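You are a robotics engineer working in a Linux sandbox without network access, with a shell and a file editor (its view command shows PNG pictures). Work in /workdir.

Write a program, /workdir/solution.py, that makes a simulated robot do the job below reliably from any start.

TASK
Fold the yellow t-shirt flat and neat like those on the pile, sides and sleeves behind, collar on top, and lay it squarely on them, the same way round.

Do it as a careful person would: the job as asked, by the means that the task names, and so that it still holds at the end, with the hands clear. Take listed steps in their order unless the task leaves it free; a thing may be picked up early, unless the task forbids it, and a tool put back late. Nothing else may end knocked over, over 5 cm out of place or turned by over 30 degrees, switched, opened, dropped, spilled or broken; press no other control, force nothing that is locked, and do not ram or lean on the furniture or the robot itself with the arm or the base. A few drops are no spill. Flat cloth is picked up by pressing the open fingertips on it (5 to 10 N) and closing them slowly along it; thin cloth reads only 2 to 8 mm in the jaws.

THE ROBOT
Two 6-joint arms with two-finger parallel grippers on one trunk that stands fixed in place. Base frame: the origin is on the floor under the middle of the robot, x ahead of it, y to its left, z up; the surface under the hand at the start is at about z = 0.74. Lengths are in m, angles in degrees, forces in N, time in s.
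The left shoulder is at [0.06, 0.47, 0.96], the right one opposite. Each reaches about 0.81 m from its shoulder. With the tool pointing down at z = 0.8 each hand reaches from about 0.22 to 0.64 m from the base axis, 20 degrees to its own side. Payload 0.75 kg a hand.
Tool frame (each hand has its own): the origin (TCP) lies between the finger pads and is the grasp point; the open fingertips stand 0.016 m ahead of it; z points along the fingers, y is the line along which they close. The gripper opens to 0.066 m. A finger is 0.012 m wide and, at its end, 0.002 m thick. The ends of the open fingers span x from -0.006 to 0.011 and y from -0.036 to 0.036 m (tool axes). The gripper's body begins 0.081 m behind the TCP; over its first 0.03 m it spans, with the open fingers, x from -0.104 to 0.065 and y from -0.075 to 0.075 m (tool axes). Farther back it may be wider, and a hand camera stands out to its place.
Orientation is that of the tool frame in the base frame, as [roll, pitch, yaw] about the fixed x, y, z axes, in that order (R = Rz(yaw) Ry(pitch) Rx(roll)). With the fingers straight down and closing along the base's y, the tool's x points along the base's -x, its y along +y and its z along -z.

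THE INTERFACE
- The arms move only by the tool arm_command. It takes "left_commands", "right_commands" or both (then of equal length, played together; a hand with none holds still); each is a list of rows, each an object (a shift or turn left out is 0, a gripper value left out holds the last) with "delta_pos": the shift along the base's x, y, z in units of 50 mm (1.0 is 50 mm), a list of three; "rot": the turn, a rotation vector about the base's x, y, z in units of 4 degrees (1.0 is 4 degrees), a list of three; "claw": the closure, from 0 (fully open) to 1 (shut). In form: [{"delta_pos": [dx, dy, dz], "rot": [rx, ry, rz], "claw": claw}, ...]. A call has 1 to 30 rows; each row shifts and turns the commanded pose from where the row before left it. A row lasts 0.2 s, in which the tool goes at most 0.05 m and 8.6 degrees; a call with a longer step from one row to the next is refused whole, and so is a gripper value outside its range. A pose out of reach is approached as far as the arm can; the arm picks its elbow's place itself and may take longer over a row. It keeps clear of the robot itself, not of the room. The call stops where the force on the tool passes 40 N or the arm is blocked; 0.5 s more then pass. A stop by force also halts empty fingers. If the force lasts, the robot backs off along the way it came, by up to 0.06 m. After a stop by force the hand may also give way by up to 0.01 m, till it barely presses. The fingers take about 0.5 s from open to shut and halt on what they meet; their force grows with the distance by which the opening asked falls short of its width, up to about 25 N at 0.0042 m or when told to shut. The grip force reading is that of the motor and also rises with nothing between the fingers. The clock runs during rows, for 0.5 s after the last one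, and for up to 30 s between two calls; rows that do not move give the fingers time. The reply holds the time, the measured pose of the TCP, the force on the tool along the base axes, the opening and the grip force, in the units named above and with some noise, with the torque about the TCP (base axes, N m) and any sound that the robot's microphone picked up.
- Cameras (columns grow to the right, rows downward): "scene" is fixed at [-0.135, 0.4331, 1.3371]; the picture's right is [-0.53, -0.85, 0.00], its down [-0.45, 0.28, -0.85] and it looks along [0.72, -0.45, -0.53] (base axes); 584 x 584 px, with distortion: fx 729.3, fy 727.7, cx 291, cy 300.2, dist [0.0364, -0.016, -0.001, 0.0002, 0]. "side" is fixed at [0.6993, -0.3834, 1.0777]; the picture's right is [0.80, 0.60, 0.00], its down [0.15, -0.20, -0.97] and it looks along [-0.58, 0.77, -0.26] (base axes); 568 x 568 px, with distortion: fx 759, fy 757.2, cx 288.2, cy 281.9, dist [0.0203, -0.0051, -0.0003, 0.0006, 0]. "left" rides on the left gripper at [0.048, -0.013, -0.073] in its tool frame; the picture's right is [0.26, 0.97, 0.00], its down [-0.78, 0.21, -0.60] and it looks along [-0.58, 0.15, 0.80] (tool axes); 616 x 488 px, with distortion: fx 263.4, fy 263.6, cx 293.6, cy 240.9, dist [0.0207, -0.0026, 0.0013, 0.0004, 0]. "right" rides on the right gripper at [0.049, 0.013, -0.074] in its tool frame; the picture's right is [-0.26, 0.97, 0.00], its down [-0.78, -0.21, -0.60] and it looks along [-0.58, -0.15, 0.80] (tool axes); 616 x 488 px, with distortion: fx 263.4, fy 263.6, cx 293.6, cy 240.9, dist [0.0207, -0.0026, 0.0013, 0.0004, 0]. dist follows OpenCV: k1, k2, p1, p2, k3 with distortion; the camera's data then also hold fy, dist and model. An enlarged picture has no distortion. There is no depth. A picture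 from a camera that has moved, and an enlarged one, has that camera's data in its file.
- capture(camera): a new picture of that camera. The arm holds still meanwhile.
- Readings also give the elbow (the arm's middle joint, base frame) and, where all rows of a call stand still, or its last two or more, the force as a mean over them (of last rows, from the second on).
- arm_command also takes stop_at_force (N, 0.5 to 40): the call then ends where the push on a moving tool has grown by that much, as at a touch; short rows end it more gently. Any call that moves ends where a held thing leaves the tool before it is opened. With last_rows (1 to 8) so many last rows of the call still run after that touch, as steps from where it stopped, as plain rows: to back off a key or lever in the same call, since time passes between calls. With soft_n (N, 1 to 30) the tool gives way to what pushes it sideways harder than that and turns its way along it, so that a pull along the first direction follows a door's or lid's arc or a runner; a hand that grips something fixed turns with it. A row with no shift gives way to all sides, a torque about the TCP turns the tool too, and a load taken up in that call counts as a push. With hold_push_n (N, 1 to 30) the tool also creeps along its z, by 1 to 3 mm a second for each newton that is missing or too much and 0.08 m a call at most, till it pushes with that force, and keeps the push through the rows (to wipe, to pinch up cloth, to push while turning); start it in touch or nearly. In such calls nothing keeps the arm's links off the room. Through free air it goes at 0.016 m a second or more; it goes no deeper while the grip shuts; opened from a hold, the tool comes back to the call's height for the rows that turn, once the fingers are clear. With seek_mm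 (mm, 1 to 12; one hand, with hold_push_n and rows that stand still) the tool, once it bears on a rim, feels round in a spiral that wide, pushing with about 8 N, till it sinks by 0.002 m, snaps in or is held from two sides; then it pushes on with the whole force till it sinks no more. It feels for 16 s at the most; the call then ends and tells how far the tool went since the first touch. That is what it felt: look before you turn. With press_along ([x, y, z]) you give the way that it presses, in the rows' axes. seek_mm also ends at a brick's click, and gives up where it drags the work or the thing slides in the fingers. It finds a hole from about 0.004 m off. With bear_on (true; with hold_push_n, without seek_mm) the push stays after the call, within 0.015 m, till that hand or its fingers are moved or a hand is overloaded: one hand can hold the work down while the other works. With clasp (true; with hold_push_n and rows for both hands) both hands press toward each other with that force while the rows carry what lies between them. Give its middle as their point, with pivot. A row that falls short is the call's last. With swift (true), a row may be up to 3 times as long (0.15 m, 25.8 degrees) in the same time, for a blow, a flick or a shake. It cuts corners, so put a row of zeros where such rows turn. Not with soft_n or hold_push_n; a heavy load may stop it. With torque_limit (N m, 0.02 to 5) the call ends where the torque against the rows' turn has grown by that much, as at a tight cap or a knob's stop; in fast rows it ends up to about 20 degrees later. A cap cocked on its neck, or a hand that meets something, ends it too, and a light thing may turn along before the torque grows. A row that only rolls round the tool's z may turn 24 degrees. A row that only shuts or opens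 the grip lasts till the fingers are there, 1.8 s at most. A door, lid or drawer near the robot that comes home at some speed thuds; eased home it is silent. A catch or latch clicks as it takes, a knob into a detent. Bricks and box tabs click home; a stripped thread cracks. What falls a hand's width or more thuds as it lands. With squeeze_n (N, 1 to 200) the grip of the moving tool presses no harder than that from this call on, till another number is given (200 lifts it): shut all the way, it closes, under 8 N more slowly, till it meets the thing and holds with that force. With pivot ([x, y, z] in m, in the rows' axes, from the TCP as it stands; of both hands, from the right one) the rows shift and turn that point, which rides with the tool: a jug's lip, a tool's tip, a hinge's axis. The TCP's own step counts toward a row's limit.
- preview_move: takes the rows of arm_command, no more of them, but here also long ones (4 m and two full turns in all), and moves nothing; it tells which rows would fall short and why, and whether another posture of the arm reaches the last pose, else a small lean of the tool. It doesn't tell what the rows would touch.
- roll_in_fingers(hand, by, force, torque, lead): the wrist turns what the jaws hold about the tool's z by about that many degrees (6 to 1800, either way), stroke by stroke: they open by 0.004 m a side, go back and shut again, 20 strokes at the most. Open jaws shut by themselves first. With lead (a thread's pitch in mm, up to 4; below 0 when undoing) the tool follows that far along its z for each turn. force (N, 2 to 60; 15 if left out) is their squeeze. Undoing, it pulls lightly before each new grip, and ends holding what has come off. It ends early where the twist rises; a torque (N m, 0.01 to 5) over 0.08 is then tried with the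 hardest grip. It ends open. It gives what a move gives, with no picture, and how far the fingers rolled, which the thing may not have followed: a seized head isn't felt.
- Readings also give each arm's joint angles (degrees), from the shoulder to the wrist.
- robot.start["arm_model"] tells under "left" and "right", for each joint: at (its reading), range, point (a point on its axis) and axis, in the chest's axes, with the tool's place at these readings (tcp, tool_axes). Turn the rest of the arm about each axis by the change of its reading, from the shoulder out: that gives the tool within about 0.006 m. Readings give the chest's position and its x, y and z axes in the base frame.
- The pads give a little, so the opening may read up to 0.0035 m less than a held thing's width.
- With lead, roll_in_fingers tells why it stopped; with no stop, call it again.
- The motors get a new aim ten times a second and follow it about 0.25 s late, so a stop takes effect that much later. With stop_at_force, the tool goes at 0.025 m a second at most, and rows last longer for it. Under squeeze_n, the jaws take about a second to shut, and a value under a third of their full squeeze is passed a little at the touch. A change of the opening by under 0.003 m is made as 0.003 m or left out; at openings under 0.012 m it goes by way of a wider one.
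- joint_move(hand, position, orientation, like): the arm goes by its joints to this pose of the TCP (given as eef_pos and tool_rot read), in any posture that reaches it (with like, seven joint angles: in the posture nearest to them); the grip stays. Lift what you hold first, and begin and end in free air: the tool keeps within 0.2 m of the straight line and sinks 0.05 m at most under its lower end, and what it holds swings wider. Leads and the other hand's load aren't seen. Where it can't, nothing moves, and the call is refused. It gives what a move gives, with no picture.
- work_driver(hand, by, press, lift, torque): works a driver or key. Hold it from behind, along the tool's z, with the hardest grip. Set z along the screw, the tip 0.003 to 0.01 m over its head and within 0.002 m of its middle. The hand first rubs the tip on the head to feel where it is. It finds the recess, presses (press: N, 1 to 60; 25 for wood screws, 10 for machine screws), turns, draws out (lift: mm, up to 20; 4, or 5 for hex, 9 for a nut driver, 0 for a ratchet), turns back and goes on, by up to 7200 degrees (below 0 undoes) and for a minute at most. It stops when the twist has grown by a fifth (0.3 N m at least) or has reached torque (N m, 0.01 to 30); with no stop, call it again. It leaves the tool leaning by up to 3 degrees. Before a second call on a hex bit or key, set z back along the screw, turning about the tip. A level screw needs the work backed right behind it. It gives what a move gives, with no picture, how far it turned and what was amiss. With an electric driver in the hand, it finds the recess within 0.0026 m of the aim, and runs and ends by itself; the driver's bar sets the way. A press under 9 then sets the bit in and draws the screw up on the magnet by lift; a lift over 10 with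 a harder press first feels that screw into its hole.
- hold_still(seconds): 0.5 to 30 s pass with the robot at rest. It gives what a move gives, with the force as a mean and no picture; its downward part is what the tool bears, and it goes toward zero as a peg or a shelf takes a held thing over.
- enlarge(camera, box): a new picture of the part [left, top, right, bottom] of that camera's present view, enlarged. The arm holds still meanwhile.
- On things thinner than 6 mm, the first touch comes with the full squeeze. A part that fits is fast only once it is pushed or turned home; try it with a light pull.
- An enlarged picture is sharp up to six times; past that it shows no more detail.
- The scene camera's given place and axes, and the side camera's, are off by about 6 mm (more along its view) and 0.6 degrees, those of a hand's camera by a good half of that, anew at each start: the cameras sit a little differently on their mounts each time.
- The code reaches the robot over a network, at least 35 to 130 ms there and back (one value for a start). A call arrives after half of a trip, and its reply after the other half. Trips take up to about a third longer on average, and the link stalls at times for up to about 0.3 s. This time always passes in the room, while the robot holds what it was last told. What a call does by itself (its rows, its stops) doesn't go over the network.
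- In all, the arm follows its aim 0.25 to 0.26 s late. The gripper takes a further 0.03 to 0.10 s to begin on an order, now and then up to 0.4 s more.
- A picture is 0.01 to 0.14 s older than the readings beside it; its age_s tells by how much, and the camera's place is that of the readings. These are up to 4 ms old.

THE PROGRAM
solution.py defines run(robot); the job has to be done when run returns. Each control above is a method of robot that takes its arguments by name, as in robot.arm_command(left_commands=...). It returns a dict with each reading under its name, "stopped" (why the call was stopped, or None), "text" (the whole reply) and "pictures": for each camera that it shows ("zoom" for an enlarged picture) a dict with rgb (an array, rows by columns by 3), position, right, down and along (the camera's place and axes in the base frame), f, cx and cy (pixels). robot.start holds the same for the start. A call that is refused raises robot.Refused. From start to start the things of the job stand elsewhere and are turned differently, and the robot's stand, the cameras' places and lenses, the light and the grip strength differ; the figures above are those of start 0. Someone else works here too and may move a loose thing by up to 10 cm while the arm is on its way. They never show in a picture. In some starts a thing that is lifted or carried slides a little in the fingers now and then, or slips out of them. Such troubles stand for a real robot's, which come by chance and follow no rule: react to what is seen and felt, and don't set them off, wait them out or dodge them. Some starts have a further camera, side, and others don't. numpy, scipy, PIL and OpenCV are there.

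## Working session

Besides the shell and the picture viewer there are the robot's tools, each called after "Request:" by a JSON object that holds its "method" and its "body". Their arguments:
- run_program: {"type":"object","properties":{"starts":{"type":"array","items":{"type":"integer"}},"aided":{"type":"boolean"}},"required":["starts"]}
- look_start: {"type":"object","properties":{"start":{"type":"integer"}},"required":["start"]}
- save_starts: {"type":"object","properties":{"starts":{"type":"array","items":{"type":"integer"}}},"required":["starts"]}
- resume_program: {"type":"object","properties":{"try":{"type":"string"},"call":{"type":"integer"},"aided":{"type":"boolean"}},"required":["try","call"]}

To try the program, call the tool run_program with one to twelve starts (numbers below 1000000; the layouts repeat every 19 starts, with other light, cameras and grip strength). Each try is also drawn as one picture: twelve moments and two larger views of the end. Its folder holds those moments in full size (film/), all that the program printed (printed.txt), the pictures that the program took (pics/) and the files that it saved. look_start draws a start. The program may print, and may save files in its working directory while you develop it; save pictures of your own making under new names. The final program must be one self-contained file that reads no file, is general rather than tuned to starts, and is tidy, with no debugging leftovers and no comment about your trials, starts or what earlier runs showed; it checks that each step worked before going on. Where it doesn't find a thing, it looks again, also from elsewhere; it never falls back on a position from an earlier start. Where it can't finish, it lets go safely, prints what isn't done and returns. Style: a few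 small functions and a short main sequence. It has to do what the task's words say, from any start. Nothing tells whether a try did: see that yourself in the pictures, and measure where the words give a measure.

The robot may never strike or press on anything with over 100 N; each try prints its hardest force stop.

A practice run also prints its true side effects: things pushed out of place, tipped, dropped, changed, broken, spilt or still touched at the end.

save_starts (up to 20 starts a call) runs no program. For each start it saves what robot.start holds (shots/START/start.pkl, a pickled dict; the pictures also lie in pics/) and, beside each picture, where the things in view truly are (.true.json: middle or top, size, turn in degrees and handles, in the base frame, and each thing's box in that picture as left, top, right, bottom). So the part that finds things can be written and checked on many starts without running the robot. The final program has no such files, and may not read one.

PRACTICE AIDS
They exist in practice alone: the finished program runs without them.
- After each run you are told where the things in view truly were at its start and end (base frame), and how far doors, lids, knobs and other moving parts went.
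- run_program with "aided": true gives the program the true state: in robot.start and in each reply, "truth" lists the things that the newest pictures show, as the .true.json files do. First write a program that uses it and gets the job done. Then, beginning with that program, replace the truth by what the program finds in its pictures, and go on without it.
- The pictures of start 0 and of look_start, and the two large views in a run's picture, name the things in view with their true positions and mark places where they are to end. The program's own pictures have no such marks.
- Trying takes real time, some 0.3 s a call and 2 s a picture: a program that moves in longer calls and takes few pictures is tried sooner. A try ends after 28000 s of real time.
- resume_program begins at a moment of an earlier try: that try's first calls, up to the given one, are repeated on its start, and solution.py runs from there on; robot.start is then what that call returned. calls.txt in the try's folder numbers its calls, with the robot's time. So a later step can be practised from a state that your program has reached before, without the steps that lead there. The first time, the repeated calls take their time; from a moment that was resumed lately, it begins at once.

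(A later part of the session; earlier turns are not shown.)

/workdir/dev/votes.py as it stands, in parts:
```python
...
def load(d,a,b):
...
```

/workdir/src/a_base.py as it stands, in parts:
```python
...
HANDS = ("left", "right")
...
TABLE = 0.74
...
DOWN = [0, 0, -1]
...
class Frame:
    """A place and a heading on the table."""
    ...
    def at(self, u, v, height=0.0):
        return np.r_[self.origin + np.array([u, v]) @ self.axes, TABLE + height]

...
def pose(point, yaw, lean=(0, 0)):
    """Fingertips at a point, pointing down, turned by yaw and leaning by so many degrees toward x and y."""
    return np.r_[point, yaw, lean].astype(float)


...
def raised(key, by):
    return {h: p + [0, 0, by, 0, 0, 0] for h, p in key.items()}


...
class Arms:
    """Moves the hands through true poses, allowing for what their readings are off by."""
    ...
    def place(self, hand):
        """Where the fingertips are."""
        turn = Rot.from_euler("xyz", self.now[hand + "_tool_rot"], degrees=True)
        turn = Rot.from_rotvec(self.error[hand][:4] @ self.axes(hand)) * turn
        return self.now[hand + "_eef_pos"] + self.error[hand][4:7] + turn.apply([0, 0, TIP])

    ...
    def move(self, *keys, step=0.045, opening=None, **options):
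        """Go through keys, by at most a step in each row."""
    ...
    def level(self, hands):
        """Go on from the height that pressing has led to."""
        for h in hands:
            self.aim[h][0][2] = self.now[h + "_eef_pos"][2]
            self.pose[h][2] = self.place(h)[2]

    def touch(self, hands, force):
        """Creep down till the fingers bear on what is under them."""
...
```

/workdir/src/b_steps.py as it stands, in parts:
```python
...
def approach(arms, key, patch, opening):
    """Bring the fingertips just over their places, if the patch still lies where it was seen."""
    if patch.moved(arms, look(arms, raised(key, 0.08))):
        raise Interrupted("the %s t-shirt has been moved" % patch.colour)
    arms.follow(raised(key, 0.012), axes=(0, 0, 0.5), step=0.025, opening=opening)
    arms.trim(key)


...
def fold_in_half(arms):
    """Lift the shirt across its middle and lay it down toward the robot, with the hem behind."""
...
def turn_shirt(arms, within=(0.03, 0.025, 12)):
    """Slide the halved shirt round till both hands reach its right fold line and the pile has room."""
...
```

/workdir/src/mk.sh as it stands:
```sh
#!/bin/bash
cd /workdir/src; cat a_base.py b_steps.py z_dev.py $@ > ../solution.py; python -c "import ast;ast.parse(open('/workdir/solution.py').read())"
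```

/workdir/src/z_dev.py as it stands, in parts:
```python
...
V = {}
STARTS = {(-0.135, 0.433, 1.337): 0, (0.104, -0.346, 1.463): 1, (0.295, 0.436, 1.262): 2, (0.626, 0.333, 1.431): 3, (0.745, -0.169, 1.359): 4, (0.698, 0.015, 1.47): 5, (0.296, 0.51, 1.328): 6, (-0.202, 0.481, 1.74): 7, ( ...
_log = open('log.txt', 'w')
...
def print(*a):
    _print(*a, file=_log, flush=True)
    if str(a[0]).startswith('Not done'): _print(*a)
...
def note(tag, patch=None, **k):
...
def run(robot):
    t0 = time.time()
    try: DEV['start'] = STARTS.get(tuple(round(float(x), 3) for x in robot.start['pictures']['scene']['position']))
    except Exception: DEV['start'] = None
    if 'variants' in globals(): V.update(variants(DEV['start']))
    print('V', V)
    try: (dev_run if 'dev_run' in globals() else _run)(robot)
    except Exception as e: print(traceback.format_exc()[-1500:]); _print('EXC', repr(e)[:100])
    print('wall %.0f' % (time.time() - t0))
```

View /workdir/pics/m.png

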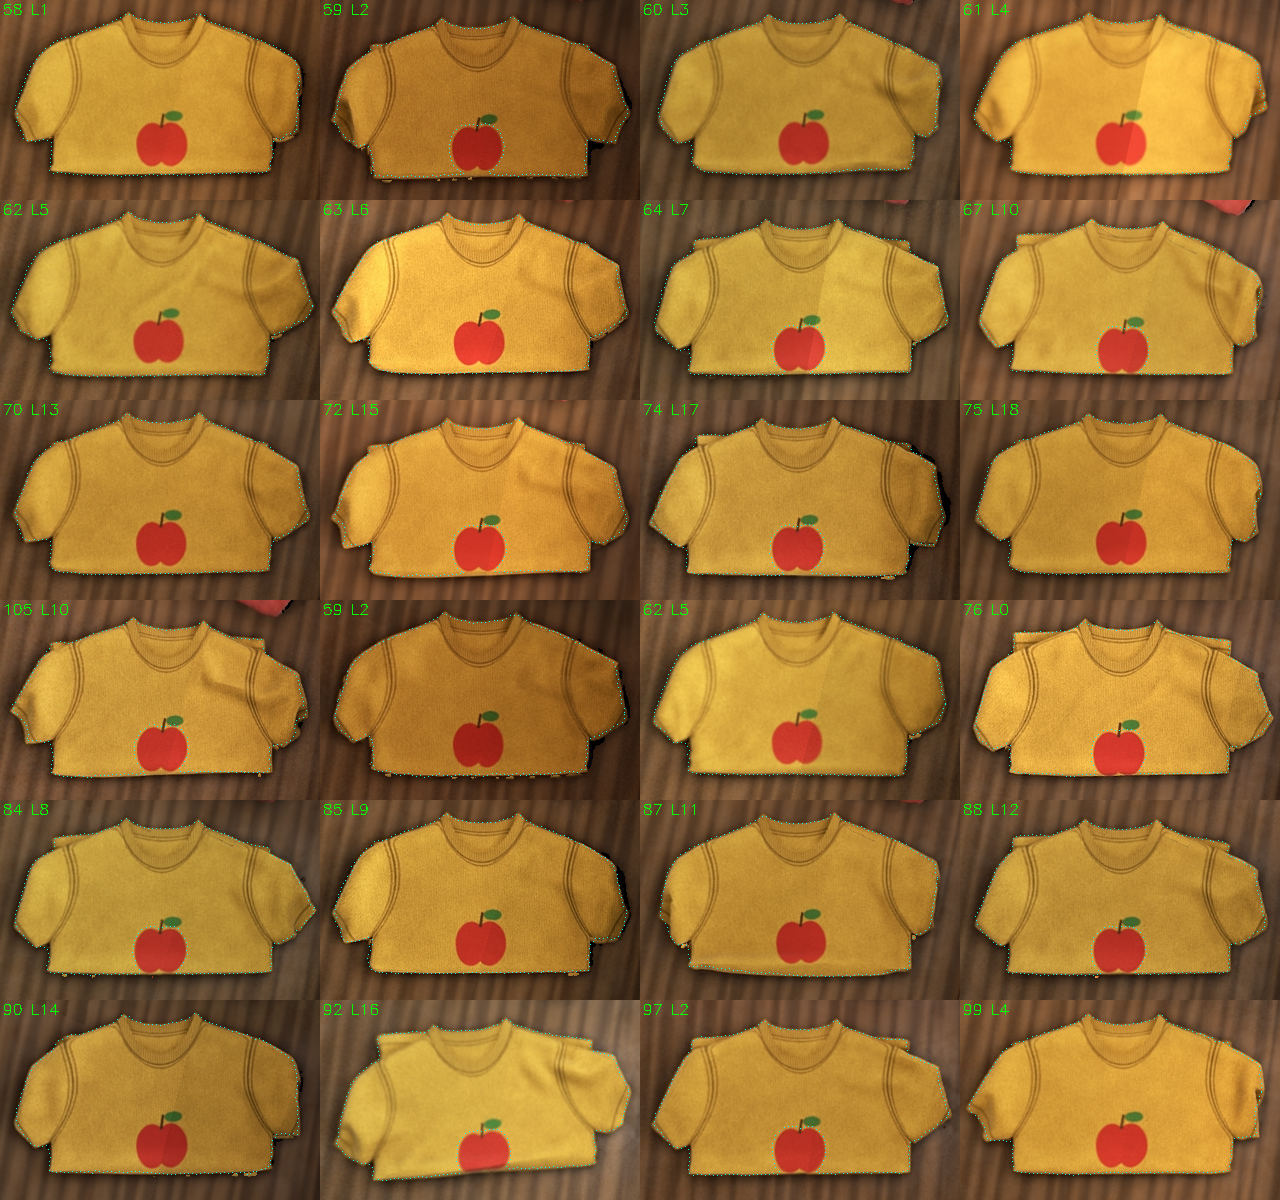

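```bash
cd /workdir; cat > dev/mkstarts.py <<'E'
import glob,json,re
s=open('/workdir/src/z_dev.py').read(); m=re.search(r'^STARTS = (.*)$',s,re.M); S=eval(m[1])
for f in glob.glob('/workdir/runs/*/pics/000_scene.json'):
    S[tuple(round(float(x),3) for x in json.load(open(f))['position'])]=int(re.search(r'start(\d+)',f)[1])
open('/workdir/src/z_dev.py','w').write(s.replace(m[0],'STARTS = '+repr(S))); print(len(S))
E
python dev/mkstarts.py; cat > src/d1.py <<'E'
def variants(n):
    return dict(force=7 if n in (117,124,110,130) else 1 if n in (60,105,129,111) else 5, opening=0.03 if n in (117,124,110,130,60,105,129,111) else 0.0)
SNAP=()
def drag(arms, patch, start, goal, handles):
    shift, turn = goal.origin - start.origin, goal.heading - start.heading
    def key(part, heights):
        frame, taut = Frame(start.origin + part * shift, start.heading + part * turn), 1 + 0.013 * min(1, 4 * part)
        return {h: pose(frame.at(*taut * np.array(handles[h]), heights[h]), frame.heading + 20) for h in HANDS}
    approach(arms, key(0, dict.fromkeys(HANDS, patch.height)), patch, V['opening'])
    arms.touch(HANDS, V['force'])
    heights = {h: arms.pose[h][2] - TABLE for h in HANDS}
    def log(k): note('drag', z=[arms.place(h)[2]-TABLE for h in HANDS], miss=[(arms.place(h)-k[h][:3])[:2] for h in HANDS], f=[np.round(arms.now[h+'_wrist_force']) for h in HANDS], lean=[np.round(arms.pose[h][4:]) for h in HANDS])
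    log(key(0,heights))
    parts = np.linspace(0, 1, int(max(abs(turn) / 4, np.linalg.norm(shift) / 0.02)) + 2)[1:]
    arms.move(*[key(part, heights) for part in parts], hold_push_n=V['force'], press_along=DOWN)
    log(key(1,heights))
    arms.level(HANDS)
    arms.move(raised(arms.pose, 0.1))
def dev_run(robot):
    arms = Arms(robot); fold_in_half(arms); turn_shirt(arms,(0.06,0.06,25))
E
bash src/mk.sh d1.py; cat > dev/hm.py <<'E'
import cv2,glob,numpy as np,sys,re
ims=[]
for r in sorted(glob.glob('/workdir/runs/'+sys.argv[1]+'_*'),key=lambda p:(int(p.split('start')[1])%19,p)):
    f=sorted(glob.glob('%s/map_*half.png'%r))[-1]; im=cv2.imread(f)[100:300,40:360].copy(); n=int(r.split('start')[1]); L=open(r+'/log.txt').read()
    v=re.sub(r"[{}' ]",'',L.split('\n')[0][2:])
    cv2.putText(im,'%d L%d'%(n,n%19),(2,14),0,0.5,(0,255,0),1); cv2.putText(im,v,(2,195),0,0.42,(0,255,0),1); ims.append(im)
    print(n,'L%d'%(n%19),v); [print('    ',l.split(' ',2)[2][:170]) for l in L.split('\n') if re.search(' (drag|half):',l)]
ims+=[ims[0]*0]*(-len(ims)%3)
cv2.imwrite('/workdir/pics/m.png',cv2.resize(np.vstack([np.hstack(ims[i:i+3]) for i in range(0,len(ims),3)]),None,fx=1.3,fy=1.3))
E
```

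```text
97
```

Request:
{"method": "run_program", "body": {"starts": [117,124,110,130,60,105,129,111,3,67,72,92], "aided": true}}

```text
start 117: the program ran to its end; ended at 58 s after 54 calls; force stops 0; side effects: none; picture: runs/047_start117/film.png
truly, at the start (base frame, m): yellow t-shirt middle [0.473, 0.047, 0.742], its own corners (two of the hem, then the upper outer ends) [[0.234, 0.202, 0.742], [0.25, -0.13, 0.742], [0.6, -0.199, 0.743], [0.575, 0.305, 0.743]], the middle of its top edge [0.676, 0.057, 0.742], 100% lying open
truly, at the end (base frame, m): yellow t-shirt middle [0.452, 0.165, 0.746], its own corners (two of the hem, then the upper outer ends) [[0.635, 0.119, 0.742], [0.315, 0.052, 0.742], [0.286, 0.101, 0.741], [0.621, 0.197, 0.741]], the middle of its top edge [0.477, 0.047, 0.742], 54% lying open

start 124: the program ran to its end; ended at 57 s after 52 calls; force stops 0; side effects: none; picture: runs/047_start124/film.png
truly, at the start (base frame, m): yellow t-shirt middle [0.424, 0.115, 0.742], its own corners (two of the hem, then the upper outer ends) [[0.181, 0.265, 0.742], [0.205, -0.067, 0.742], [0.557, -0.128, 0.743], [0.521, 0.375, 0.743]], the middle of its top edge [0.626, 0.13, 0.742], 100% lying open; folded red t-shirt middle [0.33, -0.399, 0.771], turned -86.0 degrees; folded teal t-shirt middle [0.331, -0.394, 0.75], turned -89.0 degrees
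truly, at the end (base frame, m): yellow t-shirt middle [0.456, 0.163, 0.746], its own corners (two of the hem, then the upper outer ends) [[0.634, 0.115, 0.742], [0.333, 0.031, 0.742], [0.281, 0.113, 0.741], [0.63, 0.196, 0.741]], the middle of its top edge [0.474, 0.048, 0.742], 54% lying open; folded red t-shirt middle [0.33, -0.399, 0.771], turned -86.0 degrees; folded teal t-shirt middle [0.331, -0.394, 0.75], turned -89.0 degrees

start 110: the program ran to its end; ended at 57 s after 53 calls; force stops 0; side effects: none; picture: runs/047_start110/film.png
truly, at the start (base frame, m): yellow t-shirt middle [0.47, -0.056, 0.742], its own corners (two of the hem, then the upper outer ends) [[0.194, 0.017, 0.742], [0.313, -0.294, 0.742], [0.667, -0.251, 0.743], [0.486, 0.221, 0.743]], the middle of its top edge [0.659, 0.017, 0.742], 100% lying open; folded red t-shirt middle [0.5, -0.512, 0.771], turned -97.0 degrees; folded teal t-shirt middle [0.498, -0.514, 0.75], turned -99.0 degrees
truly, at the end (base frame, m): yellow t-shirt middle [0.457, 0.165, 0.747], its own corners (two of the hem, then the upper outer ends) [[0.642, 0.124, 0.742], [0.336, 0.071, 0.748], [0.274, 0.108, 0.741], [0.618, 0.199, 0.741]], the middle of its top edge [0.479, 0.048, 0.742], 52% lying open

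start 130: the program ran to its end; ended at 61 s after 54 calls; force stops 0; side effects: none; picture: runs/047_start130/film.png
truly, at the start (base frame, m): yellow t-shirt middle [0.464, -0.076, 0.742], its own corners (two of the hem, then the upper outer ends) [[0.248, 0.11, 0.742], [0.219, -0.222, 0.742], [0.557, -0.337, 0.743], [0.6, 0.166, 0.743]], the middle of its top edge [0.666, -0.093, 0.742], 100% lying open; folded red t-shirt middle [0.445, -0.492, 0.771], turned -79.0 degrees; folded teal t-shirt middle [0.445, -0.482, 0.75], turned -81.0 degrees
truly, at the end (base frame, m): yellow t-shirt middle [0.445, 0.169, 0.746], its own corners (two of the hem, then the upper outer ends) [[0.62, 0.098, 0.742], [0.305, 0.039, 0.742], [0.268, 0.096, 0.741], [0.603, 0.224, 0.741]], the middle of its top edge [0.48, 0.066, 0.747], 53% lying open

start 60: the program ran to its end; ended at 59 s after 53 calls; force stops 0; side effects: none; picture: runs/047_start60/film.png
truly, at the start (base frame, m): yellow t-shirt middle [0.473, 0.047, 0.742], its own corners (two of the hem, then the upper outer ends) [[0.234, 0.202, 0.742], [0.25, -0.13, 0.742], [0.6, -0.199, 0.743], [0.575, 0.305, 0.743]], the middle of its top edge [0.676, 0.057, 0.742], 100% lying open; folded red t-shirt middle [0.419, -0.474, 0.771], turned -108.0 degrees; folded teal t-shirt middle [0.417, -0.469, 0.75], turned -110.0 degrees
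truly, at the end (base frame, m): yellow t-shirt middle [0.43, 0.166, 0.747], its own corners (two of the hem, then the upper outer ends) [[0.62, 0.142, 0.742], [0.313, 0.048, 0.748], [0.267, 0.083, 0.741], [0.592, 0.226, 0.741]], the middle of its top edge [0.466, 0.057, 0.742], 51% lying open

start 105: the program ran to its end; ended at 66 s after 57 calls; force stops 0; side effects: none; picture: runs/047_start105/film.png
truly, at the start (base frame, m): yellow t-shirt middle [0.424, 0.115, 0.742], its own corners (two of the hem, then the upper outer ends) [[0.181, 0.265, 0.742], [0.205, -0.067, 0.742], [0.557, -0.128, 0.743], [0.521, 0.375, 0.743]], the middle of its top edge [0.627, 0.13, 0.742], 100% lying open; folded red t-shirt middle [0.33, -0.399, 0.771], turned -86.0 degrees; folded teal t-shirt middle [0.331, -0.394, 0.75], turned -89.0 degrees
truly, at the end (base frame, m): yellow t-shirt middle [0.44, 0.166, 0.746], its own corners (two of the hem, then the upper outer ends) [[0.627, 0.122, 0.742], [0.33, 0.055, 0.747], [0.278, 0.117, 0.741], [0.611, 0.198, 0.741]], the middle of its top edge [0.464, 0.052, 0.742], 53% lying open

start 129: the program ran to its end; ended at 56 s after 54 calls; force stops 0; side effects: none; picture: runs/047_start129/film.png
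truly, at the start (base frame, m): yellow t-shirt middle [0.47, -0.056, 0.742], its own corners (two of the hem, then the upper outer ends) [[0.194, 0.017, 0.742], [0.313, -0.294, 0.742], [0.667, -0.25, 0.743], [0.486, 0.221, 0.743]], the middle of its top edge [0.659, 0.017, 0.742], 100% lying open; folded red t-shirt middle [0.5, -0.512, 0.771], turned -97.0 degrees; folded teal t-shirt middle [0.498, -0.514, 0.75], turned -99.0 degrees
truly, at the end (base frame, m): yellow t-shirt middle [0.428, 0.165, 0.747], its own corners (two of the hem, then the upper outer ends) [[0.612, 0.153, 0.742], [0.32, 0.037, 0.749], [0.248, 0.032, 0.742], [0.595, 0.237, 0.741]], the middle of its top edge [0.47, 0.055, 0.742], 53% lying open

start 111: the program ran to its end; ended at 67 s after 55 calls; force stops 0; side effects: none; picture: runs/047_start111/film.png
truly, at the start (base frame, m): yellow t-shirt middle [0.464, -0.076, 0.742], its own corners (two of the hem, then the upper outer ends) [[0.248, 0.11, 0.742], [0.219, -0.222, 0.742], [0.557, -0.337, 0.743], [0.6, 0.166, 0.743]], the middle of its top edge [0.666, -0.093, 0.742], 100% lying open; folded red t-shirt middle [0.446, -0.491, 0.771], turned -79.0 degrees; folded teal t-shirt middle [0.445, -0.482, 0.75], turned -81.0 degrees
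truly, at the end (base frame, m): yellow t-shirt middle [0.44, 0.17, 0.746], its own corners (two of the hem, then the upper outer ends) [[0.617, 0.102, 0.742], [0.301, 0.045, 0.744], [0.248, 0.107, 0.741], [0.595, 0.215, 0.741]], the middle of its top edge [0.471, 0.061, 0.746], 54% lying open

start 3: the program ran to its end; ended at 56 s after 53 calls; force stops 0; side effects: none; picture: runs/047_start3/film.png
truly, at the start (base frame, m): yellow t-shirt middle [0.473, 0.047, 0.742], its own corners (two of the hem, then the upper outer ends) [[0.234, 0.202, 0.742], [0.25, -0.13, 0.742], [0.6, -0.199, 0.743], [0.575, 0.305, 0.743]], the middle of its top edge [0.676, 0.057, 0.742], 100% lying open; folded red t-shirt middle [0.419, -0.474, 0.771], turned -108.0 degrees; folded teal t-shirt middle [0.417, -0.47, 0.75], turned -110.0 degrees
truly, at the end (base frame, m): yellow t-shirt middle [0.449, 0.16, 0.746], its own corners (two of the hem, then the upper outer ends) [[0.636, 0.107, 0.742], [0.321, 0.033, 0.742], [0.274, 0.114, 0.741], [0.622, 0.191, 0.741]], the middle of its top edge [0.467, 0.047, 0.743], 55% lying open

start 67: the program ran to its end; ended at 60 s after 55 calls; force stops 0; side effects: none; picture: runs/047_start67/film.png
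truly, at the start (base frame, m): yellow t-shirt middle [0.424, 0.115, 0.742], its own corners (two of the hem, then the upper outer ends) [[0.181, 0.265, 0.742], [0.205, -0.067, 0.742], [0.557, -0.128, 0.743], [0.521, 0.375, 0.743]], the middle of its top edge [0.627, 0.13, 0.742], 100% lying open; folded red t-shirt middle [0.33, -0.399, 0.771], turned -86.0 degrees; folded teal t-shirt middle [0.331, -0.394, 0.75], turned -89.0 degrees
truly, at the end (base frame, m): yellow t-shirt middle [0.459, 0.16, 0.746], its own corners (two of the hem, then the upper outer ends) [[0.652, 0.111, 0.742], [0.344, 0.021, 0.742], [0.288, 0.119, 0.741], [0.646, 0.187, 0.741]], the middle of its top edge [0.472, 0.049, 0.748], 54% lying open; folded red t-shirt middle [0.33, -0.399, 0.771], turned -86.0 degrees

start 72: the program ran to its end; ended at 62 s after 54 calls; force stops 0; side effects: none; picture: runs/047_start72/film.png
truly, at the start (base frame, m): yellow t-shirt middle [0.47, -0.056, 0.742], its own corners (two of the hem, then the upper outer ends) [[0.194, 0.017, 0.742], [0.313, -0.294, 0.742], [0.667, -0.251, 0.743], [0.486, 0.221, 0.743]], the middle of its top edge [0.659, 0.017, 0.742], 100% lying open; folded red t-shirt middle [0.5, -0.512, 0.771], turned -97.0 degrees; folded teal t-shirt middle [0.498, -0.514, 0.75], turned -99.0 degrees
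truly, at the end (base frame, m): yellow t-shirt middle [0.456, 0.167, 0.746], its own corners (two of the hem, then the upper outer ends) [[0.639, 0.112, 0.742], [0.319, 0.054, 0.744], [0.279, 0.109, 0.741], [0.632, 0.201, 0.741]], the middle of its top edge [0.476, 0.051, 0.742], 54% lying open

start 92: the program ran to its end; ended at 59 s after 55 calls; force stops 0; side effects: none; picture: runs/047_start92/film.png
truly, at the start (base frame, m): yellow t-shirt middle [0.464, -0.076, 0.742], its own corners (two of the hem, then the upper outer ends) [[0.248, 0.11, 0.742], [0.219, -0.222, 0.742], [0.557, -0.337, 0.743], [0.6, 0.166, 0.743]], the middle of its top edge [0.666, -0.093, 0.742], 100% lying open; folded red t-shirt middle [0.445, -0.492, 0.771], turned -79.0 degrees; folded teal t-shirt middle [0.445, -0.482, 0.75], turned -81.0 degrees
truly, at the end (base frame, m): yellow t-shirt middle [0.449, 0.167, 0.747], its own corners (two of the hem, then the upper outer ends) [[0.621, 0.105, 0.742], [0.302, 0.045, 0.742], [0.274, 0.095, 0.741], [0.604, 0.216, 0.741]], the middle of its top edge [0.49, 0.059, 0.747], 52% lying open
```

```bash
cd /workdir; python dev/hm.py 047
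```

```text
117 L3 force:7,opening:0.03
     half: shirt=(0.098 0.091 0.8) fold=0.2089 misfit=0.0081 area=0.0837
     drag: z=[0.0034,0.0044] miss=[[-0.0014,0.0003],[0.0033,0.0032]] f=[[-3.0,4.0,9.0],[-4.0,-4.0,9.0]] lean=[[0.0,0.0],[7.0,8.0]]
     drag: z=[0.0032,0.0064] miss=[[-0.0035,0.0013],[0.012,-0.0058]] f=[[-9.0,3.0,9.0],[-3.0,-8.0,10.0]] lean=[[0.0,0.0],[8.0,16.0]]
     half: shirt=(0.383 0.473 -77.8) fold=0.2115 misfit=0.0082 area=0.0824
3 L3 force:5,opening:0.0
     half: shirt=(0.098 0.093 1.3) fold=0.2178 misfit=0.0189 area=0.0775
     drag: z=[0.0025,0.0045] miss=[[-0.0004,0.0009],[-0.0002,0.0004]] f=[[-0.0,-0.0,7.0],[-6.0,-6.0,8.0]] lean=[[0.0,0.0],[7.0,8.0]]
     drag: z=[0.0024,0.0045] miss=[[-0.0028,0.0022],[0.0108,-0.0036]] f=[[-9.0,4.0,7.0],[0.0,-2.0,7.0]] lean=[[0.0,0.0],[8.0,16.0]]
     half: shirt=(0.377 0.470 -76.7) fold=0.2173 misfit=0.0205 area=0.0764
60 L3 force:1,opening:0.03
     half: shirt=(0.101 0.091 1.9) fold=0.2161 misfit=0.0217 area=0.0767
     drag: z=[0.0118,0.0085] miss=[[-0.0024,0.0018],[-0.0016,0.0]] f=[[-1.0,1.0,1.0],[-2.0,-1.0,2.0]] lean=[[0.0,0.0],[8.0,9.0]]
     drag: z=[0.0046,0.0091] miss=[[-0.0056,0.004],[0.0048,-0.0041]] f=[[-9.0,2.0,4.0],[-2.0,-6.0,6.0]] lean=[[0.0,0.0],[8.0,16.0]]
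     half: shirt=(0.327 0.473 -67.3) fold=0.2235 misfit=0.0252 area=0.0718
105 L10 force:1,opening:0.03
     half: shirt=(0.102 0.096 1.2) fold=0.2158 misfit=0.0196 area=0.0763
     drag: z=[0.0101,0.0077] miss=[[-0.0009,0.0011],[0.0011,0.0011]] f=[[-3.0,2.0,3.0],[-6.0,-7.0,3.0]] lean=[[0.0,0.0],[9.0,10.0]]
     drag: z=[0.0074,0.0093] miss=[[-0.0047,0.004],[0.0041,-0.0044]] f=[[-7.0,4.0,4.0],[-2.0,-7.0,6.0]] lean=[[0.0,0.0],[8.0,16.0]]
     half: shirt=(0.359 0.476 -73.8) fold=0.2202 misfit=0.0212 area=0.0735
124 L10 force:7,opening:0.03
     half: shirt=(0.100 0.092 2.2) fold=0.215 misfit=0.0195 area=0.078
     drag: z=[0.0033,0.0098] miss=[[0.0,0.0008],[0.0025,0.0024]] f=[[-4.0,3.0,10.0],[-0.0,0.0,9.0]] lean=[[0.0,0.0],[9.0,10.0]]
     drag: z=[0.0035,0.0111] miss=[[-0.0035,0.0016],[0.0128,-0.0061]] f=[[-7.0,5.0,8.0],[-3.0,-10.0,12.0]] lean=[[0.0,0.0],[8.0,16.0]]
     half: shirt=(0.386 0.473 -76.9) fold=0.2163 misfit=0.0198 area=0.0764
67 L10 force:5,opening:0.0
     half: shirt=(0.104 0.088 1.8) fold=0.2189 misfit=0.0191 area=0.0778
     drag: z=[0.0022,0.0063] miss=[[0.0005,-0.0006],[0.0024,0.001]] f=[[-4.0,4.0,8.0],[4.0,4.0,8.0]] lean=[[0.0,0.0],[9.0,10.0]]
     drag: z=[0.0027,0.006] miss=[[-0.0041,0.0007],[0.0106,-0.0073]] f=[[-8.0,4.0,7.0],[-2.0,-8.0,8.0]] lean=[[0.0,0.0],[8.0,16.0]]
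     half: shirt=(0.379 0.469 -75.4) fold=0.2186 misfit=0.0201 area=0.076
110 L15 force:7,opening:0.03
     half: shirt=(0.103 0.086 2.5) fold=0.2113 misfit=0.0078 area=0.0821
     drag: z=[0.0022,0.0053] miss=[[0.0008,0.0001],[0.0011,0.0008]] f=[[-2.0,1.0,11.0],[-4.0,-5.0,8.0]] lean=[[0.0,0.0],[9.0,10.0]]
     drag: z=[0.0019,0.0058] miss=[[-0.0009,-0.0001],[0.0134,-0.0065]] f=[[-8.0,3.0,9.0],[-2.0,-8.0,11.0]] lean=[[0.0,0.0],[8.0,16.0]]
     half: shirt=(0.385 0.475 -77.2) fold=0.2147 misfit=0.0105 area=0.081
129 L15 force:1,opening:0.03
     half: shirt=(0.099 0.088 0.9) fold=0.2149 misfit=0.0123 area=0.0804
     drag: z=[0.011,0.0066] miss=[[-0.0009,0.0008],[0.001,0.001]] f=[[-2.0,2.0,2.0],[1.0,2.0,2.0]] lean=[[0.0,0.0],[7.0,8.0]]
     drag: z=[0.0041,0.0057] miss=[[-0.0046,0.0015],[0.0061,-0.0064]] f=[[-7.0,4.0,5.0],[-2.0,-5.0,6.0]] lean=[[0.0,0.0],[8.0,16.0]]
     half: shirt=(0.307 0.461 -65.3) fold=0.2169 misfit=0.0121 area=0.08
72 L15 force:5,opening:0.0
     half: shirt=(0.106 0.092 1.6) fold=0.2151 misfit=0.0185 area=0.0769
     drag: z=[0.0039,0.0053] miss=[[0.0008,-0.001],[0.0026,0.0023]] f=[[-4.0,4.0,8.0],[-5.0,-5.0,6.0]] lean=[[0.0,0.0],[9.0,10.0]]
     drag: z=[0.0034,0.0032] miss=[[-0.0024,0.0035],[0.0087,-0.0043]] f=[[-8.0,4.0,7.0],[1.0,-1.0,10.0]] lean=[[0.0,0.0],[8.0,16.0]]
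     half: shirt=(0.389 0.477 -78.0) fold=0.2192 misfit=0.0205 area=0.0753
111 L16 force:1,opening:0.03
     half: shirt=(0.106 0.092 1.7) fold=0.2175 misfit=0.0238 area=0.0765
     drag: z=[0.0117,0.0069] miss=[[-0.0,0.0002],[0.0002,0.0007]] f=[[1.0,-0.0,3.0],[1.0,2.0,4.0]] lean=[[0.0,0.0],[9.0,10.0]]
     drag: z=[0.0068,0.0073] miss=[[-0.0036,0.0036],[0.004,-0.0048]] f=[[-8.0,4.0,4.0],[-2.0,-6.0,5.0]] lean=[[0.0,0.0],[8.0,16.0]]
     half: shirt=(0.371 0.480 -76.3) fold=0.2185 misfit=0.0206 area=0.0774
130 L16 force:7,opening:0.03
     half: shirt=(0.101 0.117 -1.8) fold=0.2207 misfit=0.0233 area=0.0771
     drag: z=[0.0073,0.0054] miss=[[0.0022,-0.0012],[0.0028,0.0021]] f=[[-4.0,2.0,11.0],[-3.0,-2.0,7.0]] lean=[[0.0,0.0],[8.0,9.0]]
     drag: z=[0.0072,0.0063] miss=[[-0.0026,0.0043],[0.0143,-0.0067]] f=[[-7.0,4.0,8.0],[-2.0,-8.0,11.0]] lean=[[0.0,0.0],[8.0,16.0]]
     half: shirt=(0.373 0.477 -74.7) fold=0.2212 misfit=0.0214 area=0.0761
92 L16 force:5,opening:0.0
     half: shirt=(0.106 0.100 -0.7) fold=0.2178 misfit=0.0229 area=0.0769
     drag: z=[0.0063,0.0019] miss=[[-0.0013,0.0011],[0.0023,-0.0001]] f=[[-4.0,4.0,7.0],[-4.0,-6.0,7.0]] lean=[[0.0,0.0],[8.0,9.0]]
     drag: z=[0.0053,0.0006] miss=[[-0.0043,0.0007],[0.0088,-0.0067]] f=[[-8.0,4.0,7.0],[-2.0,-7.0,8.0]] lean=[[0.0,0.0],[8.0,16.0]]
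     half: shirt=(0.370 0.471 -74.4) fold=0.2203 misfit=0.0231 area=0.0757
```

View /workdir/pics/m.png

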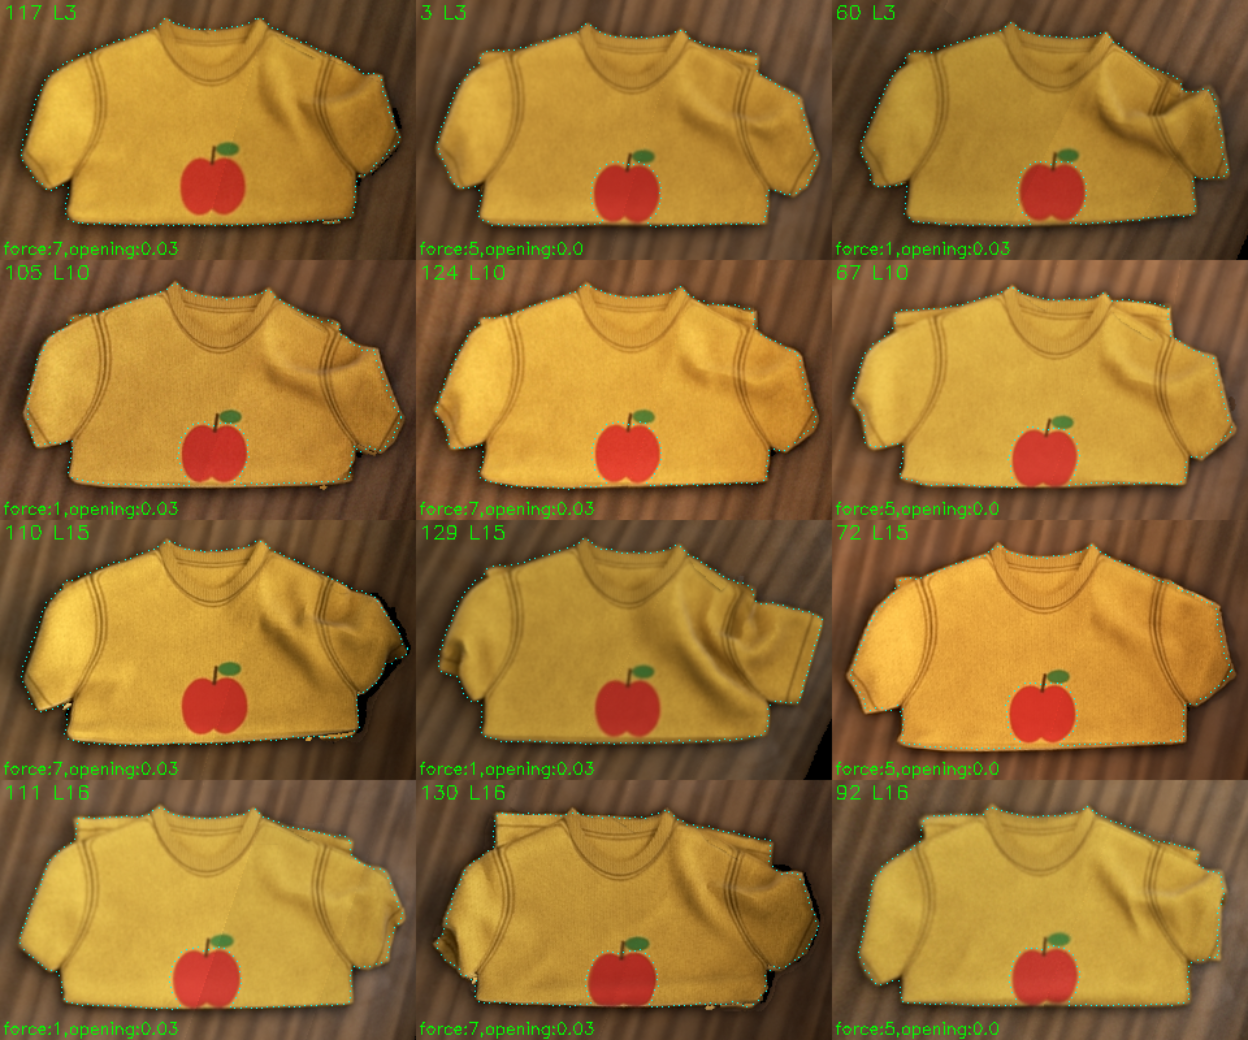

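```bash
cd /workdir; python - <<'E'
s=open('src/d1.py').read()
a=s.index('    return dict(force=7'); b=s.index('SNAP=')
s=s[:a]+'''    return dict(force=5, opening=0.03, over=0.12 if n in (117,124,110,130) else 0.2 if n in (60,105,129,111) else 0.1, back=1 if n in (117,124,110,130,60,105,129,111) else 0.95, taut=0.013 if n in (117,124,110,130,60,105,129,111) else 0.03)
'''+s[b:]
s=s.replace("1 + 0.013 * min(1, 4 * part)","1 + V['taut'] * min(1, 4 * part)")
s=s.replace("parts = np.linspace(0, 1, int(max(abs(turn) / 4, np.linalg.norm(shift) / 0.02)) + 2)[1:]","parts = np.r_[np.linspace(0, 1 + V['over'], int(max(abs(turn) / 4, np.linalg.norm(shift) / 0.02)) + 2)[1:], np.linspace(1 + V['over'], V['back'], 5)[1:]]")
open('src/d1.py','w').write(s)
E
bash src/mk.sh d1.py; sed -i "s/v=re.sub(r\"\[{}' \]\",'',L.split('\\\\n')\[0\]\[2:\])/v=re.sub(r\"[{}' ]|opening': 0.03,\",'',L.split('\\\\n')[0][2:])/" dev/hm.py; grep -n "v=re" dev/hm.py
```

```text
5:    v=re.sub(r"[{}' ]|opening': 0.03,",'',L.split('\n')[0][2:])
```

Request:
{"method": "run_program", "body": {"starts": [117,124,110,130,60,105,129,111,3,67,72,92], "aided": true}}

```text
start 117: the program ran to its end; ended at 57 s after 55 calls; force stops 0; side effects: none; picture: runs/048_start117/film.png
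truly, at the start (base frame, m): yellow t-shirt middle [0.473, 0.047, 0.742], its own corners (two of the hem, then the upper outer ends) [[0.234, 0.202, 0.742], [0.25, -0.13, 0.742], [0.6, -0.199, 0.743], [0.575, 0.305, 0.743]], the middle of its top edge [0.676, 0.057, 0.742], 100% lying open
truly, at the end (base frame, m): yellow t-shirt middle [0.45, 0.171, 0.746], its own corners (two of the hem, then the upper outer ends) [[0.611, 0.096, 0.742], [0.301, 0.059, 0.742], [0.261, 0.149, 0.741], [0.626, 0.183, 0.741]], the middle of its top edge [0.462, 0.051, 0.742], 54% lying open

start 124: the program ran to its end; ended at 61 s after 55 calls; force stops 0; side effects: none; picture: runs/048_start124/film.png
truly, at the start (base frame, m): yellow t-shirt middle [0.424, 0.115, 0.742], its own corners (two of the hem, then the upper outer ends) [[0.181, 0.265, 0.742], [0.205, -0.067, 0.742], [0.557, -0.128, 0.743], [0.521, 0.375, 0.743]], the middle of its top edge [0.626, 0.13, 0.742], 100% lying open; folded red t-shirt middle [0.33, -0.399, 0.771], turned -86.0 degrees; folded teal t-shirt middle [0.331, -0.394, 0.75], turned -89.0 degrees
truly, at the end (base frame, m): yellow t-shirt middle [0.457, 0.167, 0.746], its own corners (two of the hem, then the upper outer ends) [[0.639, 0.088, 0.742], [0.327, 0.049, 0.742], [0.275, 0.153, 0.741], [0.63, 0.178, 0.741]], the middle of its top edge [0.463, 0.054, 0.748], 55% lying open; folded red t-shirt middle [0.33, -0.399, 0.771], turned -86.0 degrees

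start 110: the program ran to its end; ended at 59 s after 55 calls; force stops 0; side effects: none; picture: runs/048_start110/film.png
truly, at the start (base frame, m): yellow t-shirt middle [0.47, -0.056, 0.742], its own corners (two of the hem, then the upper outer ends) [[0.194, 0.017, 0.742], [0.313, -0.294, 0.742], [0.667, -0.251, 0.743], [0.486, 0.221, 0.743]], the middle of its top edge [0.659, 0.017, 0.742], 100% lying open; folded red t-shirt middle [0.5, -0.512, 0.771], turned -97.0 degrees; folded teal t-shirt middle [0.498, -0.514, 0.75], turned -99.0 degrees
truly, at the end (base frame, m): yellow t-shirt middle [0.45, 0.17, 0.746], its own corners (two of the hem, then the upper outer ends) [[0.628, 0.096, 0.742], [0.309, 0.071, 0.751], [0.273, 0.142, 0.741], [0.63, 0.181, 0.741]], the middle of its top edge [0.454, 0.053, 0.742], 54% lying open

start 130: the program ran to its end; ended at 58 s after 54 calls; force stops 0; side effects: none; picture: runs/048_start130/film.png
truly, at the start (base frame, m): yellow t-shirt middle [0.464, -0.076, 0.742], its own corners (two of the hem, then the upper outer ends) [[0.248, 0.11, 0.742], [0.219, -0.222, 0.742], [0.557, -0.337, 0.743], [0.6, 0.166, 0.743]], the middle of its top edge [0.666, -0.093, 0.742], 100% lying open; folded red t-shirt middle [0.445, -0.492, 0.771], turned -79.0 degrees; folded teal t-shirt middle [0.445, -0.482, 0.75], turned -81.0 degrees
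truly, at the end (base frame, m): yellow t-shirt middle [0.449, 0.174, 0.746], its own corners (two of the hem, then the upper outer ends) [[0.612, 0.084, 0.742], [0.301, 0.061, 0.742], [0.283, 0.134, 0.741], [0.613, 0.214, 0.741]], the middle of its top edge [0.471, 0.066, 0.745], 53% lying open

start 60: the program ran to its end; ended at 58 s after 51 calls; force stops 0; side effects: none; picture: runs/048_start60/film.png
truly, at the start (base frame, m): yellow t-shirt middle [0.473, 0.047, 0.742], its own corners (two of the hem, then the upper outer ends) [[0.234, 0.202, 0.742], [0.25, -0.13, 0.742], [0.6, -0.199, 0.743], [0.575, 0.305, 0.743]], the middle of its top edge [0.676, 0.057, 0.742], 100% lying open; folded red t-shirt middle [0.419, -0.474, 0.771], turned -108.0 degrees; folded teal t-shirt middle [0.417, -0.469, 0.75], turned -110.0 degrees
truly, at the end (base frame, m): yellow t-shirt middle [0.449, 0.17, 0.746], its own corners (two of the hem, then the upper outer ends) [[0.624, 0.093, 0.742], [0.299, 0.069, 0.742], [0.256, 0.152, 0.741], [0.623, 0.178, 0.741]], the middle of its top edge [0.454, 0.052, 0.742], 54% lying open

start 105: the program ran to its end; ended at 67 s after 57 calls; force stops 0; side effects: none; picture: runs/048_start105/film.png
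truly, at the start (base frame, m): yellow t-shirt middle [0.424, 0.115, 0.742], its own corners (two of the hem, then the upper outer ends) [[0.181, 0.265, 0.742], [0.205, -0.067, 0.742], [0.557, -0.128, 0.743], [0.521, 0.375, 0.743]], the middle of its top edge [0.627, 0.13, 0.742], 100% lying open; folded red t-shirt middle [0.33, -0.399, 0.771], turned -86.0 degrees; folded teal t-shirt middle [0.331, -0.394, 0.75], turned -89.0 degrees
truly, at the end (base frame, m): yellow t-shirt middle [0.449, 0.173, 0.746], its own corners (two of the hem, then the upper outer ends) [[0.625, 0.102, 0.742], [0.3, 0.073, 0.744], [0.288, 0.154, 0.741], [0.625, 0.173, 0.741]], the middle of its top edge [0.454, 0.051, 0.742], 54% lying open; folded red t-shirt middle [0.33, -0.399, 0.771], turned -86.0 degrees

start 129: the program ran to its end; ended at 58 s after 55 calls; force stops 0; side effects: none; picture: runs/048_start129/film.png
truly, at the start (base frame, m): yellow t-shirt middle [0.47, -0.056, 0.742], its own corners (two of the hem, then the upper outer ends) [[0.194, 0.017, 0.742], [0.313, -0.294, 0.742], [0.667, -0.25, 0.743], [0.486, 0.221, 0.743]], the middle of its top edge [0.659, 0.017, 0.742], 100% lying open; folded red t-shirt middle [0.5, -0.512, 0.771], turned -97.0 degrees; folded teal t-shirt middle [0.498, -0.514, 0.75], turned -99.0 degrees
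truly, at the end (base frame, m): yellow t-shirt middle [0.449, 0.172, 0.747], its own corners (two of the hem, then the upper outer ends) [[0.619, 0.1, 0.742], [0.297, 0.068, 0.742], [0.275, 0.137, 0.741], [0.614, 0.183, 0.741]], the middle of its top edge [0.465, 0.052, 0.742], 54% lying open

start 111: the program ran to its end; ended at 55 s after 51 calls; force stops 0; side effects: none; picture: runs/048_start111/film.png
truly, at the start (base frame, m): yellow t-shirt middle [0.464, -0.076, 0.742], its own corners (two of the hem, then the upper outer ends) [[0.248, 0.11, 0.742], [0.219, -0.222, 0.742], [0.557, -0.337, 0.743], [0.6, 0.166, 0.743]], the middle of its top edge [0.666, -0.093, 0.742], 100% lying open; folded red t-shirt middle [0.446, -0.491, 0.771], turned -79.0 degrees; folded teal t-shirt middle [0.445, -0.482, 0.75], turned -81.0 degrees
truly, at the end (base frame, m): yellow t-shirt middle [0.445, 0.173, 0.747], its own corners (two of the hem, then the upper outer ends) [[0.611, 0.098, 0.742], [0.295, 0.074, 0.753], [0.265, 0.144, 0.741], [0.605, 0.209, 0.741]], the middle of its top edge [0.464, 0.061, 0.745], 51% lying open

start 3: the program ran to its end; ended at 56 s after 53 calls; force stops 0; side effects: none; picture: runs/048_start3/film.png
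truly, at the start (base frame, m): yellow t-shirt middle [0.473, 0.047, 0.742], its own corners (two of the hem, then the upper outer ends) [[0.234, 0.202, 0.742], [0.25, -0.13, 0.742], [0.6, -0.199, 0.743], [0.575, 0.305, 0.743]], the middle of its top edge [0.676, 0.057, 0.742], 100% lying open; folded red t-shirt middle [0.419, -0.474, 0.771], turned -108.0 degrees; folded teal t-shirt middle [0.417, -0.47, 0.75], turned -110.0 degrees
truly, at the end (base frame, m): yellow t-shirt middle [0.445, 0.169, 0.746], its own corners (two of the hem, then the upper outer ends) [[0.627, 0.109, 0.742], [0.306, 0.047, 0.742], [0.259, 0.138, 0.741], [0.625, 0.184, 0.741]], the middle of its top edge [0.456, 0.05, 0.742], 56% lying open

start 67: the program ran to its end; ended at 61 s after 56 calls; force stops 0; side effects: none; picture: runs/048_start67/film.png
truly, at the start (base frame, m): yellow t-shirt middle [0.424, 0.115, 0.742], its own corners (two of the hem, then the upper outer ends) [[0.181, 0.265, 0.742], [0.205, -0.067, 0.742], [0.557, -0.128, 0.743], [0.521, 0.375, 0.743]], the middle of its top edge [0.627, 0.13, 0.742], 100% lying open; folded red t-shirt middle [0.33, -0.399, 0.771], turned -86.0 degrees; folded teal t-shirt middle [0.331, -0.394, 0.75], turned -89.0 degrees
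truly, at the end (base frame, m): yellow t-shirt middle [0.452, 0.165, 0.746], its own corners (two of the hem, then the upper outer ends) [[0.637, 0.1, 0.742], [0.32, 0.045, 0.753], [0.289, 0.134, 0.741], [0.623, 0.195, 0.741]], the middle of its top edge [0.468, 0.052, 0.746], 54% lying open; folded red t-shirt middle [0.33, -0.399, 0.771], turned -86.0 degrees

start 72: the program ran to its end; ended at 59 s after 54 calls; force stops 0; side effects: none; picture: runs/048_start72/film.png
truly, at the start (base frame, m): yellow t-shirt middle [0.47, -0.056, 0.742], its own corners (two of the hem, then the upper outer ends) [[0.194, 0.017, 0.742], [0.313, -0.294, 0.742], [0.667, -0.251, 0.743], [0.486, 0.221, 0.743]], the middle of its top edge [0.659, 0.017, 0.742], 100% lying open; folded red t-shirt middle [0.5, -0.512, 0.771], turned -97.0 degrees; folded teal t-shirt middle [0.498, -0.514, 0.75], turned -99.0 degrees
truly, at the end (base frame, m): yellow t-shirt middle [0.448, 0.167, 0.746], its own corners (two of the hem, then the upper outer ends) [[0.633, 0.105, 0.742], [0.311, 0.045, 0.742], [0.273, 0.128, 0.741], [0.642, 0.192, 0.741]], the middle of its top edge [0.462, 0.052, 0.744], 55% lying open

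start 92: the program ran to its end; ended at 61 s after 56 calls; force stops 0; side effects: none; picture: runs/048_start92/film.png
truly, at the start (base frame, m): yellow t-shirt middle [0.464, -0.076, 0.742], its own corners (two of the hem, then the upper outer ends) [[0.248, 0.11, 0.742], [0.219, -0.222, 0.742], [0.557, -0.337, 0.743], [0.6, 0.166, 0.743]], the middle of its top edge [0.666, -0.093, 0.742], 100% lying open; folded red t-shirt middle [0.445, -0.492, 0.771], turned -79.0 degrees; folded teal t-shirt middle [0.445, -0.482, 0.75], turned -81.0 degrees
truly, at the end (base frame, m): yellow t-shirt middle [0.443, 0.17, 0.747], its own corners (two of the hem, then the upper outer ends) [[0.606, 0.087, 0.742], [0.298, 0.032, 0.742], [0.255, 0.127, 0.741], [0.604, 0.223, 0.741]], the middle of its top edge [0.471, 0.067, 0.753], 54% lying open
```

```bash
cd /workdir; python dev/hm.py 048 | grep -v "drag"; grep -h NOTE runs/048_*/log.txt | cut -c1-200
```

```text
117 L3 force:5,over:0.12,back:1,taut:0.013
     half: shirt=(0.098 0.098 -0.1) fold=0.2097 misfit=0.0109 area=0.0824
     half: shirt=(0.415 0.482 -84.1) fold=0.2093 misfit=0.0102 area=0.0831
3 L3 force:5,over:0.1,back:0.95,taut:0.03
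     half: shirt=(0.101 0.089 2.3) fold=0.2104 misfit=0.008 area=0.0834
     half: shirt=(0.389 0.479 -80.0) fold=0.2094 misfit=0.0079 area=0.0847
60 L3 force:5,over:0.2,back:1,taut:0.013
     half: shirt=(0.102 0.087 2.5) fold=0.2153 misfit=0.021 area=0.0768
     half: shirt=(0.420 0.485 -85.3) fold=0.2143 misfit=0.0222 area=0.0771
105 L10 force:5,over:0.2,back:1,taut:0.013
     half: shirt=(0.101 0.103 -0.1) fold=0.2111 misfit=0.0071 area=0.0822
     half: shirt=(0.426 0.489 -85.9) fold=0.2097 misfit=0.0093 area=0.0815
124 L10 force:5,over:0.12,back:1,taut:0.013
     half: shirt=(0.104 0.092 1.4) fold=0.2172 misfit=0.0206 area=0.079
     half: shirt=(0.415 0.484 -82.9) fold=0.217 misfit=0.0201 area=0.0775
67 L10 force:5,over:0.1,back:0.95,taut:0.03
     half: shirt=(0.104 0.093 0.6) fold=0.2182 misfit=0.0212 area=0.0765
     half: shirt=(0.390 0.480 -78.7) fold=0.2185 misfit=0.0213 area=0.0763
110 L15 force:5,over:0.12,back:1,taut:0.013
     half: shirt=(0.100 0.079 3.0) fold=0.2112 misfit=0.0197 area=0.0786
     half: shirt=(0.412 0.484 -83.0) fold=0.2115 misfit=0.0186 area=0.0782
129 L15 force:5,over:0.2,back:1,taut:0.013
     half: shirt=(0.101 0.101 0.8) fold=0.2112 misfit=0.0083 area=0.0823
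     half: shirt=(0.414 0.485 -83.4) fold=0.21 misfit=0.0106 area=0.0822
72 L15 force:5,over:0.1,back:0.95,taut:0.03
     half: shirt=(0.098 0.093 0.8) fold=0.2207 misfit=0.0185 area=0.0762
     half: shirt=(0.384 0.479 -79.1) fold=0.2183 misfit=0.0173 area=0.0767
111 L16 force:5,over:0.2,back:1,taut:0.013
     half: shirt=(0.103 0.106 -0.1) fold=0.2191 misfit=0.0296 area=0.0728
     half: shirt=(0.409 0.488 -82.5) fold=0.2179 misfit=0.0275 area=0.0735
130 L16 force:5,over:0.12,back:1,taut:0.013
     half: shirt=(0.096 0.089 0.3) fold=0.2251 misfit=0.0246 area=0.0762
     half: shirt=(0.408 0.488 -81.4) fold=0.2223 misfit=0.0228 area=0.0765
92 L16 force:5,over:0.1,back:0.95,taut:0.03
     half: shirt=(0.104 0.097 -0.0) fold=0.2212 misfit=0.0224 area=0.0763
     half: shirt=(0.382 0.481 -77.7) fold=0.2212 misfit=0.0232 area=0.0777
```

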